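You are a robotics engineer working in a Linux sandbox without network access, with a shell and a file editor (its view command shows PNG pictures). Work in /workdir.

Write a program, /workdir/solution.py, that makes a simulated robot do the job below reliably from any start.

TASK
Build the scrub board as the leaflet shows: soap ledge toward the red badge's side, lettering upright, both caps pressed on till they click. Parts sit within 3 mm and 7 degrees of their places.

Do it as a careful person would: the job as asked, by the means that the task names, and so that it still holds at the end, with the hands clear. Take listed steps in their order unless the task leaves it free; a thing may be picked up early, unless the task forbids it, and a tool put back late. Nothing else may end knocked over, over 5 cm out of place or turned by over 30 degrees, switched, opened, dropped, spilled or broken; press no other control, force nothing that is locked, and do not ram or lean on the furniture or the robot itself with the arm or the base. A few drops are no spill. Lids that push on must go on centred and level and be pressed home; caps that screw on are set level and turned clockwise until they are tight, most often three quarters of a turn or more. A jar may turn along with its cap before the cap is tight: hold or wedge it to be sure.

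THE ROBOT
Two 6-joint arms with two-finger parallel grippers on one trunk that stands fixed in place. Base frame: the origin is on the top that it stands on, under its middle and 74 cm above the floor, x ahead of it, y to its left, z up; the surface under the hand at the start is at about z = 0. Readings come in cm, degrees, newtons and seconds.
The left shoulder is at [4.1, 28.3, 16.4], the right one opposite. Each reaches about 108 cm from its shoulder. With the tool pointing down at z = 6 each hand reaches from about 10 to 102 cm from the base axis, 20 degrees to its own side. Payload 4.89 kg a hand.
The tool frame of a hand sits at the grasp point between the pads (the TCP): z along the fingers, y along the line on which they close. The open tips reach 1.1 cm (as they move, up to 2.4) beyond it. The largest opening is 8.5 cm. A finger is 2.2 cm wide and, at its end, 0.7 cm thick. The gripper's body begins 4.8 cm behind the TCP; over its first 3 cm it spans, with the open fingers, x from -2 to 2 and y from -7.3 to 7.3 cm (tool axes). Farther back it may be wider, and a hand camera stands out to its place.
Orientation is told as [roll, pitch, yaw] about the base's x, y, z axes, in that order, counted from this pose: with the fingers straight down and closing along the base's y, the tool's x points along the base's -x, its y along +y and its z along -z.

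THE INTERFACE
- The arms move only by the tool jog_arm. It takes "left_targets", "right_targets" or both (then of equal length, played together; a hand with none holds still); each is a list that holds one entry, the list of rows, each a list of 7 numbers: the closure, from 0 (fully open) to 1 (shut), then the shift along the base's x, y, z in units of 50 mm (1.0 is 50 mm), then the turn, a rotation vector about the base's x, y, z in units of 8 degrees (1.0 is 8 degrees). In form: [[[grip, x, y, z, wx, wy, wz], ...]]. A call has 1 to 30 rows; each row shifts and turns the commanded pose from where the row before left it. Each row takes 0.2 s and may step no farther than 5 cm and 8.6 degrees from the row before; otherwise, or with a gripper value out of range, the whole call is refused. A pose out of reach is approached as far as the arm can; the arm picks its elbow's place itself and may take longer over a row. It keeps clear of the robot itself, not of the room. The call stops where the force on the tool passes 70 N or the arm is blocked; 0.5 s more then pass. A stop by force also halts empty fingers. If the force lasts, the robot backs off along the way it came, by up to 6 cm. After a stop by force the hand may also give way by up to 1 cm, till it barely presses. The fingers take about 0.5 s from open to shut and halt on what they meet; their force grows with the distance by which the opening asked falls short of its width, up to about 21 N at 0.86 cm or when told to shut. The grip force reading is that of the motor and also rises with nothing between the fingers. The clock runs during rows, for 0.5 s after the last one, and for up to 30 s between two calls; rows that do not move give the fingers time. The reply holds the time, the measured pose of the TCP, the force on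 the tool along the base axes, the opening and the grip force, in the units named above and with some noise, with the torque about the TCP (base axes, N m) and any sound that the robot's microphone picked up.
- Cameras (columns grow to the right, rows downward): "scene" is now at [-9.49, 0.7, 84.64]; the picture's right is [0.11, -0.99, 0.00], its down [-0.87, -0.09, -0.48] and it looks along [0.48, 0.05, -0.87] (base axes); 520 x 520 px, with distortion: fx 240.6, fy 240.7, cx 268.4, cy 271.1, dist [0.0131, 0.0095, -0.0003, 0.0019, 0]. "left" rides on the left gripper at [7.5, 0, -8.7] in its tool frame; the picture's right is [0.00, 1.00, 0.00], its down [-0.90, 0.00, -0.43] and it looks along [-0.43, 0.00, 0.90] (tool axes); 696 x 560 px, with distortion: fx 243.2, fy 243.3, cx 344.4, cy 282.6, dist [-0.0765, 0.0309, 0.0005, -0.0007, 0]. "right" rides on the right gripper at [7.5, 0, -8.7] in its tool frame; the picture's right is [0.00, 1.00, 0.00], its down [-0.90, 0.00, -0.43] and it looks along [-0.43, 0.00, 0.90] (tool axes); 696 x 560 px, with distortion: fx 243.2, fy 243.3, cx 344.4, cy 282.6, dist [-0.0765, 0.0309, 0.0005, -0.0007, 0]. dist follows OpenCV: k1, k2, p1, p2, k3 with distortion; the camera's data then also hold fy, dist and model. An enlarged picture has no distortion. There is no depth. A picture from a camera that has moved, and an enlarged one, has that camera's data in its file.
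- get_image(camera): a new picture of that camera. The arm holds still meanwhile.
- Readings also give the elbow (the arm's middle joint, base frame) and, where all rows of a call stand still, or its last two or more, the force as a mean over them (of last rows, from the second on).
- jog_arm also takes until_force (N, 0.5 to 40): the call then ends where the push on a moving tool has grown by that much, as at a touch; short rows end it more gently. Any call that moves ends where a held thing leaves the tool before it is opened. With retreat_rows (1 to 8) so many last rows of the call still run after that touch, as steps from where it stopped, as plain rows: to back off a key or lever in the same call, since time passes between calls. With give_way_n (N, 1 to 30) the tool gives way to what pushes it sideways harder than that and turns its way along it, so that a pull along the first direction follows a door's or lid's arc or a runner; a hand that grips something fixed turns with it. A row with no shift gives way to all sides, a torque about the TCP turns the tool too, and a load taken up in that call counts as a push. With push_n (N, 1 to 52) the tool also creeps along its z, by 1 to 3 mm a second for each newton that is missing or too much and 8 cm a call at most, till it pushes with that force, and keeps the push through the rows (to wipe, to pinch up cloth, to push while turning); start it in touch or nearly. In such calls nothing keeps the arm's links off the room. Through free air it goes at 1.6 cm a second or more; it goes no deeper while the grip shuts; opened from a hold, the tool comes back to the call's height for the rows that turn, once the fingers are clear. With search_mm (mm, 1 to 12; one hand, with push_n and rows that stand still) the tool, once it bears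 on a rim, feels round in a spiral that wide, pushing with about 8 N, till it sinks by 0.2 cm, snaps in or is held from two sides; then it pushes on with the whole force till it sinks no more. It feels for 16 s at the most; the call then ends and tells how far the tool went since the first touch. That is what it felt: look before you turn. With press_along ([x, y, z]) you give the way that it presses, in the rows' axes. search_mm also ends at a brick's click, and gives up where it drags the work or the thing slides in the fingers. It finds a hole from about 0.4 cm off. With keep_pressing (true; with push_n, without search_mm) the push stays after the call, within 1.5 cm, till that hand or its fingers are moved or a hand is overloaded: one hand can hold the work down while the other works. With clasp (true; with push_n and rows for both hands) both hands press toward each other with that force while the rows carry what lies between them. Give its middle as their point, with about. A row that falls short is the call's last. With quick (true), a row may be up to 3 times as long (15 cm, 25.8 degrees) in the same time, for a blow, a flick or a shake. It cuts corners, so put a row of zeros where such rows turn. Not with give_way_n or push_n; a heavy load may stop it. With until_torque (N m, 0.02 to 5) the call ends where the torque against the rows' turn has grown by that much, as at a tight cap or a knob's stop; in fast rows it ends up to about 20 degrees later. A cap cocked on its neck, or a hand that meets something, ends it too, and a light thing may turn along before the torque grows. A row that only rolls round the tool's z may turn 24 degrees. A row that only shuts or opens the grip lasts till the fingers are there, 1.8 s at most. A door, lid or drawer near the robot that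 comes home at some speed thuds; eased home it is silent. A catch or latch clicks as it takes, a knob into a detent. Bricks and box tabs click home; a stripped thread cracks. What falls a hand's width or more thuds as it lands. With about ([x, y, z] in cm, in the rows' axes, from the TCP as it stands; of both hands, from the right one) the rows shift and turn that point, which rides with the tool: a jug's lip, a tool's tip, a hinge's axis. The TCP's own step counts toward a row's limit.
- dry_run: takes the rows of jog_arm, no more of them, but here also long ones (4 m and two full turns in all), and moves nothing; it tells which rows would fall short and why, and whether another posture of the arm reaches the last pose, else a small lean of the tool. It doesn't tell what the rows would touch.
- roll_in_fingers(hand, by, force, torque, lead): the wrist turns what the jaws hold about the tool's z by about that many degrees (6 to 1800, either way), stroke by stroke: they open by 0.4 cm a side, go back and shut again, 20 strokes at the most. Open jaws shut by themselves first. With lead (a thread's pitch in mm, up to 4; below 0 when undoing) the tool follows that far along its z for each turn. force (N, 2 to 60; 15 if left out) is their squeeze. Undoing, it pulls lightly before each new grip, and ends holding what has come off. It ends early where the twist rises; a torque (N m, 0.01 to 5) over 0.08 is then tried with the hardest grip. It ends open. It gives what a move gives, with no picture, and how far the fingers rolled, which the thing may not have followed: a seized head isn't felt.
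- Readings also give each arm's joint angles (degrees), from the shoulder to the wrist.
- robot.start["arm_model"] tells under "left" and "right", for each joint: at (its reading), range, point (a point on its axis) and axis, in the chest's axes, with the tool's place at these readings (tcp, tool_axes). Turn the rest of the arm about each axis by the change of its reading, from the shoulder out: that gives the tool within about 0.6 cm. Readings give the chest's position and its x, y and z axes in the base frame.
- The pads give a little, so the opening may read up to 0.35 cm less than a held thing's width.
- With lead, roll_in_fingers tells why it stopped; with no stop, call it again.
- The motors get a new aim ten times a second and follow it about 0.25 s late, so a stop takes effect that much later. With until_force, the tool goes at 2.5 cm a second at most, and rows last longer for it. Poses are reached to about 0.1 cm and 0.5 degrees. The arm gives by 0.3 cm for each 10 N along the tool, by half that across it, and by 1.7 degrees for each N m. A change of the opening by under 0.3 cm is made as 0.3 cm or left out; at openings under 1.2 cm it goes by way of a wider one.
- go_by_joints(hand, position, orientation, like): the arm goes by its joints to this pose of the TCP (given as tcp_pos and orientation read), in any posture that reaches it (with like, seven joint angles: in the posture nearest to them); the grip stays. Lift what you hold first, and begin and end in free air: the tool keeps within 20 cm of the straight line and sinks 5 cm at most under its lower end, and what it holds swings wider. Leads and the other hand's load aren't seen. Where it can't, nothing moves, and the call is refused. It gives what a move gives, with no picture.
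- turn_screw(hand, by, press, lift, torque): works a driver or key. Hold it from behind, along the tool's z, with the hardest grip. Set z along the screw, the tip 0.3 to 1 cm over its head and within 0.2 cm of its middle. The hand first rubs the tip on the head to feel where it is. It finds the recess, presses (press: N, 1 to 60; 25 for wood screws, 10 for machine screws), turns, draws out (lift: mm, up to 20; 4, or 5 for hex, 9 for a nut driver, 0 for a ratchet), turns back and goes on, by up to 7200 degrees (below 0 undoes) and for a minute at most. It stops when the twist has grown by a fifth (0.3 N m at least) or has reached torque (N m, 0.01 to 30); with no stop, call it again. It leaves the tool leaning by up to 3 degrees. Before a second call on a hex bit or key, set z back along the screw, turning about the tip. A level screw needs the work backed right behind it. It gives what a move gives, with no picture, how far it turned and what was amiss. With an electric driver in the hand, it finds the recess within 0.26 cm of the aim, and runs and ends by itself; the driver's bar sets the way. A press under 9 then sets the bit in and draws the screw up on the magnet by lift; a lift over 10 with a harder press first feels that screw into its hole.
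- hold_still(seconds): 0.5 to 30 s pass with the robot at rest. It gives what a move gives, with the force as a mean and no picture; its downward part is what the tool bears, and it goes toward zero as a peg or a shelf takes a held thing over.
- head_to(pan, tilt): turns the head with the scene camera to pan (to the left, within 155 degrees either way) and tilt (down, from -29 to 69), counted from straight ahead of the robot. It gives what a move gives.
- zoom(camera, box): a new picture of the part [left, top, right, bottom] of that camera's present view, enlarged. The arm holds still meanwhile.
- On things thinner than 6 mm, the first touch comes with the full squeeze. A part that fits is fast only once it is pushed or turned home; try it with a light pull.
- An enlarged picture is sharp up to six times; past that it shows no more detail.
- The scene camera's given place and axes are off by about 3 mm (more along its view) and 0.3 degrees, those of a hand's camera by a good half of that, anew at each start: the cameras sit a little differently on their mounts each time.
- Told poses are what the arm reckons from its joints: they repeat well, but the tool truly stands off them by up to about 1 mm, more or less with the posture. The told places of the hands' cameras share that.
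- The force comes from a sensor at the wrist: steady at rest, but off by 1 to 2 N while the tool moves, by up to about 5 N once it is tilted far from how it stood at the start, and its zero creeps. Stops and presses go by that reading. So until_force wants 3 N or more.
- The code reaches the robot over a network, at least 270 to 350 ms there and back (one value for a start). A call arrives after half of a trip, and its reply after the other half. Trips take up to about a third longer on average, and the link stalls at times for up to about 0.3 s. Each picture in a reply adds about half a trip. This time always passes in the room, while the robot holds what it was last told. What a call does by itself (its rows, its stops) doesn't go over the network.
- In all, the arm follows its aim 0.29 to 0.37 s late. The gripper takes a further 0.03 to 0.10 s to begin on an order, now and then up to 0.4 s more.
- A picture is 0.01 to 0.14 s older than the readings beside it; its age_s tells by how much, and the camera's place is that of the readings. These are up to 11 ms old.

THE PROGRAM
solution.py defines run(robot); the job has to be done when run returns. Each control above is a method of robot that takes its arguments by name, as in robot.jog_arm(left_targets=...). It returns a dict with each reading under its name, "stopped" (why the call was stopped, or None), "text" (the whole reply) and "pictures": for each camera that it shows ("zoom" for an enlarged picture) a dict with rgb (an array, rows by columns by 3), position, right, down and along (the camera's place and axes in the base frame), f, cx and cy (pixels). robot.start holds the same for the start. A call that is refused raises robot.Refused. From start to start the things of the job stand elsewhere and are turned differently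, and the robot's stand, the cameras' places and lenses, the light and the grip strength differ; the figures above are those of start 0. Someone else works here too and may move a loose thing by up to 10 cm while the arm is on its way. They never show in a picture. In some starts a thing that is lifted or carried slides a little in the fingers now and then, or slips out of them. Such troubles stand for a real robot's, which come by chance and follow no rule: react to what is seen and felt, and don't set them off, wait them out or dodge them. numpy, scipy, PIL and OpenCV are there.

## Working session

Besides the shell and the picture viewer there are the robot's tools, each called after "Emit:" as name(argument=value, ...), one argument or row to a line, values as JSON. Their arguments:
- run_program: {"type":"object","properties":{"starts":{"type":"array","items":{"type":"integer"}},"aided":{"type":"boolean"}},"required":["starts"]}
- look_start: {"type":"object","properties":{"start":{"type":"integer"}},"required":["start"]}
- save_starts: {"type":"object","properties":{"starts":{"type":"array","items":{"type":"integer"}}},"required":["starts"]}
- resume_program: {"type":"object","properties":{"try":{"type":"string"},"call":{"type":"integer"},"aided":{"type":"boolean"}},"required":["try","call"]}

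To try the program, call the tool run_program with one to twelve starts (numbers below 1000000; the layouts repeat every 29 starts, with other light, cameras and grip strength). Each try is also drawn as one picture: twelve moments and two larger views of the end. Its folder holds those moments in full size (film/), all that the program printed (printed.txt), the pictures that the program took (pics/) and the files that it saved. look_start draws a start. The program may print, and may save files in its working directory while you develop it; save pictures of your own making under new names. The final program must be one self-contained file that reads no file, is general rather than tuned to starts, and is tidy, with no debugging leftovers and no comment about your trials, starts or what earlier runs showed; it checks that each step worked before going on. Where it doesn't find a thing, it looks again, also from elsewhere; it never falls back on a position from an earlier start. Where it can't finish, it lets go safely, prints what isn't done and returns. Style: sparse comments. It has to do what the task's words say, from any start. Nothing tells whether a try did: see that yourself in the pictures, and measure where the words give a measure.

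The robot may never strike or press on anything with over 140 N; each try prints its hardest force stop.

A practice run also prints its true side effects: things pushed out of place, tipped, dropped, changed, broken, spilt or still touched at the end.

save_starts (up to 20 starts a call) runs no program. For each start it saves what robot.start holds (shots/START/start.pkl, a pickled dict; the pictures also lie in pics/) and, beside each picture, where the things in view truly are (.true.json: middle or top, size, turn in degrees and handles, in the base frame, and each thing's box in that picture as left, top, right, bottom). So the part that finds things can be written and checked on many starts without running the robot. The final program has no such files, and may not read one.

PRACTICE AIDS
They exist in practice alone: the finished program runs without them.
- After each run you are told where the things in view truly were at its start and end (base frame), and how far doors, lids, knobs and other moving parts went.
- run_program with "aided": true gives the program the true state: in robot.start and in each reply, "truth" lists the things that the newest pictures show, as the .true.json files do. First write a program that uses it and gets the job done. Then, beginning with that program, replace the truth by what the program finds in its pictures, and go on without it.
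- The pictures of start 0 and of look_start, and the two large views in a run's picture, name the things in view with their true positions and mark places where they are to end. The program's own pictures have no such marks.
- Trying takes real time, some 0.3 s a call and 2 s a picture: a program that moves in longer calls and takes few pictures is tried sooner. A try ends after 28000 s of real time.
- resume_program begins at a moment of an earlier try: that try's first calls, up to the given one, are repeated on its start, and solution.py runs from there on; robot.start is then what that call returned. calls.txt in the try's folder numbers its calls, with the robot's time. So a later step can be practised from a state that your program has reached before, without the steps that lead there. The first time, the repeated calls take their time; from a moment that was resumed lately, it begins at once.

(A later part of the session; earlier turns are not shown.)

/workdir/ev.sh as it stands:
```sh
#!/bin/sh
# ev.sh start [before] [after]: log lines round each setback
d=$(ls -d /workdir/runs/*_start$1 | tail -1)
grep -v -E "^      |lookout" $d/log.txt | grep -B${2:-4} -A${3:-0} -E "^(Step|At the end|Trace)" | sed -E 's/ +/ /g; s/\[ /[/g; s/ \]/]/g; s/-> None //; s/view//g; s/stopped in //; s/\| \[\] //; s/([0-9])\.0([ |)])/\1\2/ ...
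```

Emit:
run_program(
  starts=[294,295,297,298,300,301,328,340],
  aided=true,
)

```text
start 294: the program ran to its end; ended at 1012 s after 440 calls; force stops 0; side effects: none; picture: runs/021_start294/film.png
truly, at the start (base frame, cm): scrub board frame middle [37.1, 3.0, 14.0], turned -90.0 degrees; zinc slat middle [17.0, 22.8, 1.0], turned 103.0 degrees; zinc slat middle [31.9, -19.2, 1.9], turned -90.0 degrees; zinc slat middle [37.4, 27.2, 1.9], turned -96.0 degrees; zinc slat middle [26.3, -19.2, 1.9], turned -90.0 degrees; wooden slat middle [31.7, 25.2, 1.9], turned -90.0 degrees; wooden slat middle [37.5, -19.2, 1.9], turned -90.0 degrees; wooden slat middle [51.3, 21.4, 1.8], turned -2.0 degrees; soap ledge middle [45.4, -19.2, 1.9], turned -90.0 degrees; head panel middle [47.4, 10.6, 3.1], turned -105.0 degrees; crown rail middle [17.2, -10.0, 0.7], turned -101.0 degrees; dowel cap middle [26.4, 7.0, 2.0], turned 30.0 degrees; dowel cap middle [31.5, 0.0, 2.0], turned -90.0 degrees; scrap tray middle [60.0, 20.5, 70.4], turned -90.0 degrees; filter board middle [60.0, -2.0, 68.5], turned -90.0 degrees; scrubber parts board middle [37.1, 3.0, 0.9], turned -90.0 degrees
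truly, at the end (base frame, cm): scrub board frame middle [37.1, 3.0, 14.0], turned -90.0 degrees; zinc slat middle [37.1, 2.9, 11.5], turned 90.0 degrees; zinc slat middle [37.1, 3.1, 5.5], turned -90.0 degrees; zinc slat middle [37.1, 2.9, 7.5], turned 90.0 degrees; zinc slat middle [37.0, 3.1, 9.5], turned -90.0 degrees; wooden slat middle [37.1, 3.0, 17.5], turned -90.0 degrees; wooden slat middle [37.1, 3.0, 15.5], turned -90.0 degrees; wooden slat middle [37.1, 2.9, 13.5], turned -90.0 degrees; soap ledge middle [35.9, 2.9, 19.4], turned -90.0 degrees; head panel middle [37.1, 3.1, 22.1], turned -90.0 degrees; crown rail middle [37.1, 3.0, 25.2], turned -90.0 degrees; dowel cap middle [37.1, 12.1, 27.0], turned 30.0 degrees; dowel cap middle [37.1, -6.2, 27.0], turned -91.0 degrees; folded orange t-shirt middle [35.1, 64.0, 3.1], turned -89.0 degrees; folded orange t-shirt middle [36.1, 64.4, 1.0], turned -91.0 degrees; scrub board leaflet middle [63.1, -30.9, 13.3], turned -87.0 degrees
Step 12: the cap slipped out.
The scrub board is built.
cpu 115 MB 476

start 295: the program ran to its end; ended at 911 s after 384 calls; force stops 0; side effects: none; picture: runs/021_start295/film.png
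truly, at the start (base frame, cm): scrub board frame middle [28.2, 1.3, 14.0], turned 2.0 degrees; zinc slat middle [18.3, 31.3, 1.9], turned 98.0 degrees; zinc slat middle [25.7, -17.8, 1.9], turned -90.0 degrees; zinc slat middle [30.6, 26.6, 1.9], turned -90.0 degrees; zinc slat middle [20.1, -17.8, 1.9], turned -90.0 degrees; wooden slat middle [25.1, 29.0, 1.9], turned 88.0 degrees; wooden slat middle [31.3, -17.8, 1.9], turned -90.0 degrees; wooden slat middle [36.3, 19.5, 1.9], turned 91.0 degrees; soap ledge middle [39.2, -17.7, 1.9], turned -90.0 degrees; head panel middle [41.6, 26.7, 3.1], turned -90.0 degrees; crown rail middle [13.0, -1.6, 0.7], turned -89.0 degrees; dowel cap middle [41.5, 14.6, 2.0], turned -170.0 degrees; dowel cap middle [41.4, 9.4, 2.0], turned -166.0 degrees; scrub board leaflet middle [57.6, -32.9, 13.3], turned -85.0 degrees; filter board middle [55.0, -2.0, 68.5], turned -90.0 degrees; black peg middle [55.7, 59.0, 0.8], turned -82.0 degrees
truly, at the end (base frame, cm): scrub board frame middle [28.2, 1.3, 14.0], turned 2.0 degrees; zinc slat middle [28.1, 1.3, 11.5], turned -178.0 degrees; zinc slat middle [28.2, 1.3, 7.5], turned -178.0 degrees; zinc slat middle [28.2, 1.3, 9.5], turned 2.0 degrees; zinc slat middle [28.2, 1.2, 5.5], turned -178.0 degrees; wooden slat middle [28.2, 1.3, 15.5], turned -178.0 degrees; wooden slat middle [28.2, 1.3, 13.5], turned -178.0 degrees; wooden slat middle [28.2, 1.3, 17.5], turned -177.0 degrees; soap ledge middle [28.2, 0.1, 19.4], turned 2.0 degrees; head panel middle [28.2, 1.3, 22.1], turned 2.0 degrees; crown rail middle [28.2, 1.3, 25.2], turned 2.0 degrees; dowel cap middle [19.0, 0.9, 27.0], turned 148.0 degrees; dowel cap middle [37.3, 1.7, 27.0], turned 165.0 degrees; scrub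 board leaflet middle [57.6, -32.9, 13.3], turned -85.0 degrees; folded orange t-shirt middle [30.1, 64.0, 3.1], turned -89.0 degrees; folded orange t-shirt middle [31.1, 64.4, 1.0], turned -91.0 degrees
The scrub board is built.
cpu 110 MB 332

start 297: the program ran to its end; ended at 890 s after 365 calls; force stops 0; side effects: none; picture: runs/021_start297/film.png
truly, at the start (base frame, cm): scrub board frame middle [37.1, 3.0, 14.0], turned -90.0 degrees; zinc slat middle [23.1, 32.7, 1.8], turned 124.0 degrees; zinc slat middle [31.9, -19.2, 1.9], turned -90.0 degrees; zinc slat middle [36.1, 27.4, 1.9], turned -100.0 degrees; zinc slat middle [26.3, -19.2, 1.9], turned -90.0 degrees; wooden slat middle [31.7, 25.2, 1.9], turned -90.0 degrees; wooden slat middle [37.5, -19.2, 1.9], turned -90.0 degrees; wooden slat middle [41.9, 28.9, 1.9], turned -97.0 degrees; soap ledge middle [45.4, -19.2, 1.9], turned -90.0 degrees; head panel middle [51.5, 22.1, 3.0], turned -44.0 degrees; crown rail middle [21.4, -1.9, 1.2], turned -84.0 degrees; dowel cap middle [31.5, 6.0, 2.0], turned -90.0 degrees; dowel cap middle [48.7, -7.3, 2.0], turned 8.0 degrees; scrub board leaflet middle [63.7, -16.0, 13.3], turned -90.0 degrees; scrubber parts board middle [37.1, 3.0, 0.9], turned -90.0 degrees; black peg middle [60.7, 59.0, 0.8], turned -82.0 degrees
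truly, at the end (base frame, cm): scrub board frame middle [37.1, 3.0, 14.0], turned -90.0 degrees; zinc slat middle [37.1, 3.0, 11.5], turned 90.0 degrees; zinc slat middle [37.2, 3.0, 7.5], turned -90.0 degrees; zinc slat middle [37.1, 3.0, 9.5], turned 90.0 degrees; zinc slat middle [37.1, 3.0, 5.5], turned -90.0 degrees; wooden slat middle [37.1, 3.0, 13.5], turned -90.0 degrees; wooden slat middle [37.1, 3.0, 15.5], turned -90.0 degrees; soap ledge middle [35.9, 3.0, 19.4], turned -90.0 degrees; head panel middle [37.1, 3.0, 22.1], turned -90.0 degrees; crown rail middle [37.1, 3.0, 25.2], turned -90.0 degrees; dowel cap middle [37.1, 12.1, 27.0], turned -91.0 degrees; dowel cap middle [37.1, -6.2, 27.0], turned 6.0 degrees; folded orange t-shirt middle [36.1, 64.4, 1.0], turned -91.0 degrees; black peg middle [60.7, 59.0, 0.8], turned -82.0 degrees
The scrub board is built.
cpu 162 MB 331

start 298: the program ran to its end; ended at 975 s after 407 calls; force stops 0; side effects: none; picture: runs/021_start298/film.png
truly, at the start (base frame, cm): scrub board frame middle [37.1, 3.0, 14.0], turned -90.0 degrees; zinc slat middle [19.5, 28.5, 1.6], turned -19.0 degrees; zinc slat middle [31.9, -19.2, 1.9], turned -90.0 degrees; zinc slat middle [37.1, 25.2, 1.9], turned -90.0 degrees; zinc slat middle [26.3, -19.2, 1.9], turned -90.0 degrees; wooden slat middle [31.7, 25.2, 1.9], turned -90.0 degrees; wooden slat middle [37.5, -19.2, 1.9], turned -90.0 degrees; wooden slat middle [42.5, 25.2, 1.9], turned -90.0 degrees; soap ledge middle [45.4, -19.2, 1.9], turned -90.0 degrees; head panel middle [50.0, 16.8, 3.1], turned -104.0 degrees; crown rail middle [26.1, 3.0, 1.6], turned -90.0 degrees; dowel cap middle [46.2, 3.4, 2.0], turned 142.0 degrees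; dowel cap middle [52.4, -11.3, 1.1], turned 104.0 degrees; scrub board leaflet middle [64.3, -28.5, 13.3], turned -88.0 degrees; clogged cartridge middle [60.1, -22.1, 72.8], turned -69.0 degrees; filter board middle [60.0, -2.0, 68.5], turned -90.0 degrees
truly, at the end (base frame, cm): scrub board frame middle [37.1, 3.0, 14.0], turned -90.0 degrees; zinc slat middle [18.8, 19.9, 1.1], turned -47.0 degrees; zinc slat middle [37.1, 3.1, 9.5], turned -90.0 degrees; zinc slat middle [37.1, 2.9, 7.5], turned -90.0 degrees; zinc slat middle [37.1, 3.0, 5.5], turned -90.0 degrees; wooden slat middle [31.9, 25.2, 1.9], turned -88.0 degrees; wooden slat middle [37.5, -19.2, 1.9], turned -90.0 degrees; wooden slat middle [42.5, 25.2, 1.9], turned -90.0 degrees; soap ledge middle [45.4, -19.2, 1.9], turned -90.0 degrees; head panel middle [50.0, 16.8, 3.1], turned -104.0 degrees; crown rail middle [26.1, 2.8, 1.6], turned -90.0 degrees; dowel cap middle [46.2, 3.4, 2.0], turned 142.0 degrees; dowel cap middle [52.4, -11.3, 1.1], turned 104.0 degrees; folded orange t-shirt middle [35.1, 64.0, 3.1], turned -89.0 degrees; folded orange t-shirt middle [36.1, 64.4, 1.0], turned -91.0 degrees; scrub board leaflet middle [64.3, -28.5, 13.3], turned -88.0 degrees
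Step 4: the zinc slipped out.
Step 4: the right arm was stopped: stopped in row 15 (right hand): the arm was blocked; the commanded pose is now the measured one.
Step 4: no free way for the left arm.
Step 4: no free way for the left arm.
Step 4: no free way for the left arm.
Step 4: no zinc can be picked up.
Step 4: no free way for the left arm.
Not done: zinc, wood, wood, wood, ledge, panel, rail, cap, cap
cpu 163 MB 493

start 300: the program ran to its end; ended at 989 s after 413 calls; force stops 0; side effects: none; picture: runs/021_start300/film.png
truly, at the start (base frame, cm): scrub board frame middle [32.0, 7.3, 14.0], turned -89.0 degrees; zinc slat middle [21.2, 33.4, 1.9], turned -85.0 degrees; zinc slat middle [27.0, -14.9, 1.9], turned -89.0 degrees; zinc slat middle [31.5, 36.8, 1.9], turned 96.0 degrees; zinc slat middle [21.4, -15.0, 1.9], turned -89.0 degrees; wooden slat middle [26.4, 29.5, 1.9], turned -89.0 degrees; wooden slat middle [32.6, -14.9, 1.9], turned -89.0 degrees; wooden slat middle [37.2, 29.6, 1.9], turned -89.0 degrees; soap ledge middle [40.6, -14.8, 1.9], turned -89.0 degrees; head panel middle [42.8, 29.6, 3.1], turned -89.0 degrees; crown rail middle [17.9, 6.1, 1.5], turned -82.0 degrees; dowel cap middle [49.2, 18.3, 1.1], turned -31.0 degrees; dowel cap middle [42.1, 10.4, 2.0], turned -53.0 degrees; black peg middle [55.7, 64.0, 0.8], turned -82.0 degrees; teal peg middle [55.7, 70.5, 0.8], turned -96.0 degrees; scrubber parts board middle [32.0, 7.3, 0.9], turned -89.0 degrees
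truly, at the end (base frame, cm): scrub board frame middle [32.0, 7.3, 14.0], turned -89.0 degrees; zinc slat middle [32.1, 7.3, 11.5], turned -89.0 degrees; zinc slat middle [32.0, 7.3, 7.5], turned -89.0 degrees; zinc slat middle [32.0, 7.3, 9.5], turned 91.0 degrees; zinc slat middle [32.0, 7.3, 5.5], turned -90.0 degrees; wooden slat middle [32.1, 7.4, 15.5], turned -89.0 degrees; wooden slat middle [32.0, 7.3, 13.5], turned -89.0 degrees; wooden slat middle [32.0, 7.2, 17.5], turned 90.0 degrees; soap ledge middle [30.9, 7.3, 19.4], turned -89.0 degrees; head panel middle [32.0, 7.3, 22.1], turned 91.0 degrees; crown rail middle [32.0, 7.2, 25.2], turned 90.0 degrees; dowel cap middle [31.9, 16.4, 27.0], turned 34.0 degrees; dowel cap middle [32.1, -1.9, 27.0], turned -82.0 degrees; folded orange t-shirt middle [30.1, 69.0, 3.1], turned -89.0 degrees; scrub board leaflet middle [58.7, -22.6, 13.3], turned -92.0 degrees; folded orange t-shirt middle [31.1, 69.4, 1.0], turned -91.0 degrees
The scrub board is built.
cpu 122 MB 327

start 301: the program ran to its end; ended at 1033 s after 445 calls; force stops 0; side effects: none; picture: runs/021_start301/film.png
truly, at the start (base frame, cm): scrub board frame middle [37.7, 3.1, 14.0], turned -89.0 degrees; zinc slat middle [19.8, 22.0, 1.6], turned -38.0 degrees; zinc slat middle [32.9, -19.3, 1.9], turned -89.0 degrees; zinc slat middle [37.2, 31.1, 1.9], turned -87.0 degrees; zinc slat middle [27.3, -19.4, 1.9], turned -89.0 degrees; wooden slat middle [31.8, 32.3, 1.9], turned -94.0 degrees; wooden slat middle [38.5, -19.1, 1.9], turned -89.0 degrees; wooden slat middle [42.6, 25.4, 1.9], turned -89.0 degrees; soap ledge middle [46.5, -19.0, 1.9], turned -89.0 degrees; head panel middle [48.2, 23.1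, 3.1], turned -89.0 degrees; crown rail middle [20.5, 0.2, 1.3], turned -133.0 degrees; dowel cap middle [32.0, 5.9, 2.0], turned -89.0 degrees; dowel cap middle [49.6, 9.9, 2.0], turned -38.0 degrees; scrubber parts board middle [37.7, 3.1, 0.9], turned -89.0 degrees; scrub board leaflet middle [63.9, -24.2, 13.3], turned -90.0 degrees
truly, at the end (base frame, cm): scrub board frame middle [37.7, 3.0, 14.0], turned -89.0 degrees; zinc slat middle [37.6, 3.0, 11.5], turned -89.0 degrees; zinc slat middle [37.6, 3.1, 7.5], turned -89.0 degrees; zinc slat middle [37.7, 3.0, 5.5], turned 91.0 degrees; zinc slat middle [37.7, 3.1, 9.5], turned -89.0 degrees; wooden slat middle [37.7, 3.1, 13.5], turned 91.0 degrees; wooden slat middle [37.6, 3.1, 15.5], turned -89.0 degrees; wooden slat middle [37.6, 3.1, 17.5], turned -89.0 degrees; soap ledge middle [36.5, 3.0, 19.4], turned -89.0 degrees; head panel middle [37.6, 3.0, 22.1], turned -89.0 degrees; crown rail middle [37.7, 3.1, 25.2], turned -89.0 degrees; dowel cap middle [37.4, 12.2, 27.0], turned -88.0 degrees; dowel cap middle [37.8, -6.1, 27.1], turned -52.0 degrees; folded orange t-shirt middle [36.1, 64.4, 1.0], turned -91.0 degrees; scrub board leaflet middle [63.9, -24.2, 13.3], turned -90.0 degrees; black peg middle [60.7, 59.0, 0.8], turned -82.0 degrees
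Step 3: the zinc slipped out.
Step 5: the wood slipped out.
The scrub board is built.
cpu 138 MB 487

start 328: the program ran to its end; ended at 1296 s after 543 calls; force stops 0; side effects: none; picture: runs/021_start328/film.png
truly, at the start (base frame, cm): scrub board frame middle [35.2, 5.9, 14.0], turned -86.0 degrees; zinc slat middle [17.7, 27.1, 1.6], turned -117.0 degrees; zinc slat middle [31.5, -16.6, 1.9], turned -86.0 degrees; zinc slat middle [33.8, 28.1, 1.9], turned -86.0 degrees; zinc slat middle [25.9, -16.9, 1.9], turned -86.0 degrees; wooden slat middle [28.4, 27.7, 1.9], turned -86.0 degrees; wooden slat middle [37.1, -16.2, 1.9], turned -86.0 degrees; wooden slat middle [39.2, 28.4, 1.9], turned -86.0 degrees; soap ledge middle [45.0, -15.7, 1.9], turned -86.0 degrees; head panel middle [44.8, 28.8, 3.1], turned -86.0 degrees; crown rail middle [17.5, 1.5, 1.3], turned -124.0 degrees; dowel cap middle [45.4, 8.7, 2.0], turned -11.0 degrees; dowel cap middle [51.7, -6.0, 1.1], turned 76.0 degrees; scrubber parts board middle [35.2, 5.9, 0.9], turned -86.0 degrees; scrub board leaflet middle [64.4, -24.4, 13.3], turned -89.0 degrees
truly, at the end (base frame, cm): scrub board frame middle [35.2, 5.9, 14.0], turned -86.0 degrees; zinc slat middle [35.3, 6.0, 11.5], turned -86.0 degrees; zinc slat middle [35.2, 6.0, 7.5], turned -86.0 degrees; zinc slat middle [35.2, 5.9, 9.5], turned -86.0 degrees; zinc slat middle [35.3, 6.0, 5.5], turned -86.0 degrees; wooden slat middle [35.2, 5.9, 15.5], turned -86.0 degrees; wooden slat middle [35.2, 6.0, 13.5], turned -86.0 degrees; soap ledge middle [34.1, 5.8, 19.4], turned -86.0 degrees; head panel middle [35.2, 5.9, 22.1], turned -86.0 degrees; crown rail middle [35.2, 5.9, 25.2], turned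 94.0 degrees; dowel cap middle [34.6, 15.1, 27.0], turned 130.0 degrees; dowel cap middle [35.8, -3.2, 27.0], turned 48.0 degrees; folded orange t-shirt middle [35.1, 64.0, 3.1], turned -89.0 degrees; folded orange t-shirt middle [36.1, 64.4, 1.0], turned -91.0 degrees; scrub board leaflet middle [64.4, -24.4, 13.3], turned -89.0 degrees; black peg middle [60.7, 59.0, 0.8], turned -82.0 degrees
Step 11: the cap slipped out.
Step 11: the cap slipped out.
The scrub board is built.
cpu 161 MB 472

start 340: the program ran to its end; ended at 1225 s after 481 calls; force stops 0; side effects: none; picture: runs/021_start340/film.png
truly, at the start (base frame, cm): scrub board frame middle [26.3, 3.6, 14.0], turned -88.0 degrees; zinc slat middle [4.3, 21.7, 1.0], turned -113.0 degrees; zinc slat middle [22.1, -18.8, 1.9], turned -88.0 degrees; zinc slat middle [25.4, 25.8, 1.9], turned -88.0 degrees; zinc slat middle [16.5, -19.0, 1.9], turned -88.0 degrees; wooden slat middle [19.7, 29.6, 1.9], turned 111.0 degrees; wooden slat middle [27.7, -18.6, 1.9], turned -88.0 degrees; wooden slat middle [30.8, 26.0, 1.9], turned -88.0 degrees; soap ledge middle [35.6, -18.2, 1.9], turned -88.0 degrees; head panel middle [41.6, 26.8, 1.5], turned -52.0 degrees; crown rail middle [12.4, 1.1, 1.5], turned -89.0 degrees; dowel cap middle [20.6, 6.4, 2.0], turned -88.0 degrees; dowel cap middle [39.0, 4.6, 2.0], turned -147.0 degrees; scrub board leaflet middle [54.0, -24.9, 13.3], turned -90.0 degrees; black peg middle [50.7, 59.0, 0.8], turned -82.0 degrees; teal peg middle [50.7, 65.5, 0.8], turned -96.0 degrees
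truly, at the end (base frame, cm): scrub board frame middle [26.3, 3.6, 14.0], turned -88.0 degrees; zinc slat middle [26.3, 3.6, 9.5], turned -88.0 degrees; zinc slat middle [26.4, 3.5, 5.5], turned -87.0 degrees; zinc slat middle [26.3, 3.6, 11.5], turned 92.0 degrees; zinc slat middle [26.3, 3.7, 7.5], turned -87.0 degrees; wooden slat middle [26.3, 3.6, 17.5], turned 93.0 degrees; wooden slat middle [26.3, 3.6, 13.5], turned -87.0 degrees; wooden slat middle [26.3, 3.6, 15.5], turned -88.0 degrees; soap ledge middle [25.1, 3.6, 19.4], turned -87.0 degrees; head panel middle [26.4, 3.6, 22.1], turned 92.0 degrees; crown rail middle [26.3, 3.5, 25.2], turned -88.0 degrees; dowel cap middle [26.7, -5.6, 27.0], turned -119.0 degrees; dowel cap middle [25.9, 12.7, 27.0], turned -144.0 degrees; scrub board leaflet middle [54.0, -24.9, 13.3], turned -90.0 degrees; black peg middle [50.7, 59.0, 0.8], turned -82.0 degrees; folded orange t-shirt middle [25.1, 64.0, 3.1], turned -89.0 degrees
Step 1: the zinc slipped out.
Step 10: the grip on the rail failed.
The scrub board is built.
cpu 208 MB 486
```

```bash
cd /workdir; ./ev.sh 298 5 0 | head -50; echo; ./ev.sh 340 3 0; wc -l tmp/cover1.txt; awk '{print $3,$4,$5}' tmp/cover1.txt | sort | uniq -c | awk '{printf "%s %s %s %s; ",$1,$2,$3,$4}'
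```

```text
 #155 seated? zinc 55 zinc 0.64 (37.07 2.98 9.47|-89.9 -0.1 0.3) -> True
 #160 inspect [zinc 0.75 (19.37 28.50 1.55|161.1 4 -0.1)] -> [zinc 0.64 (19.43 28.48 1.62|161.1 4.1 -0.2), [56, 57]] 
 #165 take [left, zinc 0.64 (19.43 28.48 1.62|161.1 4.1 -0.2), G[(-3.16 0.00 2.18|0 -20 180) w1.3 c2.9], 3.30, [56, 57]] open 1.29 last 0.59
 #167 hold [59] zinc 0.67 (2.20 -0.02 3.23|0.4 -22.5 179.6) F 0.00 (37.08 2.98 0.94|-90 -0.1 0)
 #167 t=427 row 5 (left hand): the held thing left the tool | ['heard: thud'] | z 33.56 F [-0.3, 0.3, 0.3]
Step 4: the zinc slipped out.
 #206 inspect [zinc 0.47 (51.40 16.19 1.25|76.7 3 103.5)] -> [None, [76, 77]] 
 #207 t=508 row 15 (right hand): the arm was blocked | z 33.62 F [0.1, 0.5, 0.1]
Step 4: the right arm was stopped: row 15 (right hand): the arm was blocked
 #247 inspect [zinc 0.30 (51.54 16.63 1.06|76.7 3.3 103.5)] -> [None, [94, 95]] 
Step 4: no free way for the left arm.
 #284 inspect [zinc 0.33 (65.78 -51.22 0.57|176.2 0.3 4.2)] -> [None, [112, 113]] 
 #288 inspect [zinc 0.30 (54.13 -36.93 0.97|82.1 0 0)] -> [None, [114, 115]] 
Step 4: no free way for the left arm.
Step 4: no free way for the left arm.
 #360 inspect [zinc 0.31 (53.51 -20.40 0.93|91.3 -0.1 0)] -> [None, [148, 149]] 
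 #365 inspect [zinc 0.31 (12.73 46.48 0.75|100.4 -0.3 89.9)] -> [None, [150, 151]] 
 #369 inspect [zinc 0.30 (51.66 17.20 1.08|76.5 3.1 101.2)] -> [None, [152, 153]] 
 #369 survey [] 
Step 4: no zinc can be picked up.
 #407 inspect [zinc 0.30 (51.59 16.56 0.85|76.7 3 101.3)] -> [None, [170, 171]] 
Step 4: no free way for the left arm.

 #44 inspect [zinc 0.76 (22.11 -18.89 1.86|92.5 0 -0.1)] -> [zinc 0.76 (22.18 -18.84 1.84|92.5 0.1 -0.3), [17, 18]] 
 #49 take [right, zinc 0.76 (22.18 -18.84 1.84|92.5 0.1 -0.3), G[(2.30 0.00 1.95|180 0 180) w1.3 c0.0], 3.30, [17, 18]] open 1.27 last 0.69
 #49 t=132 row 6 (right hand): the held thing left the tool | z 16.57 F [-0.1, -0.2, -0.8]
Step 1: the zinc slipped out.
--
 #332 lower [right, (0.00 0.00 21.05|0 0 0), 0.00, 5.40] -> True 
 #337 seated? panel 127 panel 0.87 (26.37 3.56 21.99|-87.6 -0.1 0.8) -> True
 #342 inspect [rail 0.70 (12.45 1.09 1.35|90.6 -0.2 -22.2)] -> [rail 0.64 (12.51 1.15 1.47|90.7 -0.8 -25.5), [128, 129]] 
Step 10: the grip on the rail failed.
401 tmp/cover1.txt
1 Gimbal lock detected.; 1 cap dropped NONE; 22 cap dropped pick; 31 cap moved pick; 17 ledge dropped pick; 15 ledge moved pick; 1 panel dropped drag; 15 panel dropped pick; 1 panel moved drag; 21 panel moved pick; 12 rail dropped pick; 25 rail moved pick; 1 wood dropped NONE; 1 wood dropped drag; 55 wood dropped pick; 44 wood moved pick; 3 zinc dropped NONE; 3 zinc dropped drag; 58 zinc dropped pick; 1 zinc moved aside; 2 zinc moved drag; 71 zinc moved pick; 
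```

```bash
cd /workdir && ls && wc -l src/*.py && cat build.sh && grep NONE tmp/cover1.txt; ls runs | tail -5
```

```text
__pycache__
_m.py
build.sh
dev
ev.sh
lg.sh
m2.py
meas.py
mont.py
pics
runs
shots
solution.py
src
start0
tab.py
tab2.py
tab3.py
tmp
  239 src/a_base.py
  147 src/b_shapes.py
  175 src/c_vision.py
  318 src/d_find.py
  351 src/e_room.py
  524 src/f_job.py
   82 src/z_dev.py
 1836 total
#!/bin/sh
cd /workdir
if [ "$1" = final ]; then cat src/[a-x]_*.py > solution.py; else cat src/[a-z]_*.py > solution.py; fi
python3 -m py_compile solution.py && wc -l solution.py
22 1 cap dropped NONE (40.55 18.92 2.00) ypr [ -0.4   0.  180. ] rel [-6.  3.  1.] 82s
127 27 zinc dropped NONE (17.48 39.16 1.00) ypr [-129.2    0.     0. ] rel [-36. -20.   0.] 16s
204 18 wood dropped NONE (20.16 42.37 0.65) ypr [36.1  0.  90. ] rel [-34. -12.  -0.] 12s
214 10 zinc dropped NONE (17.57 35.99 1.49) ypr [-130.5    5.1   94.6] rel [-29. -14.   1.] 4s
245 17 zinc dropped NONE (18.68 39.92 0.65) ypr [58.2  0.  90. ] rel [-37. -18.  -0.] 4s
021_start298
021_start300
021_start301
021_start328
021_start340
```

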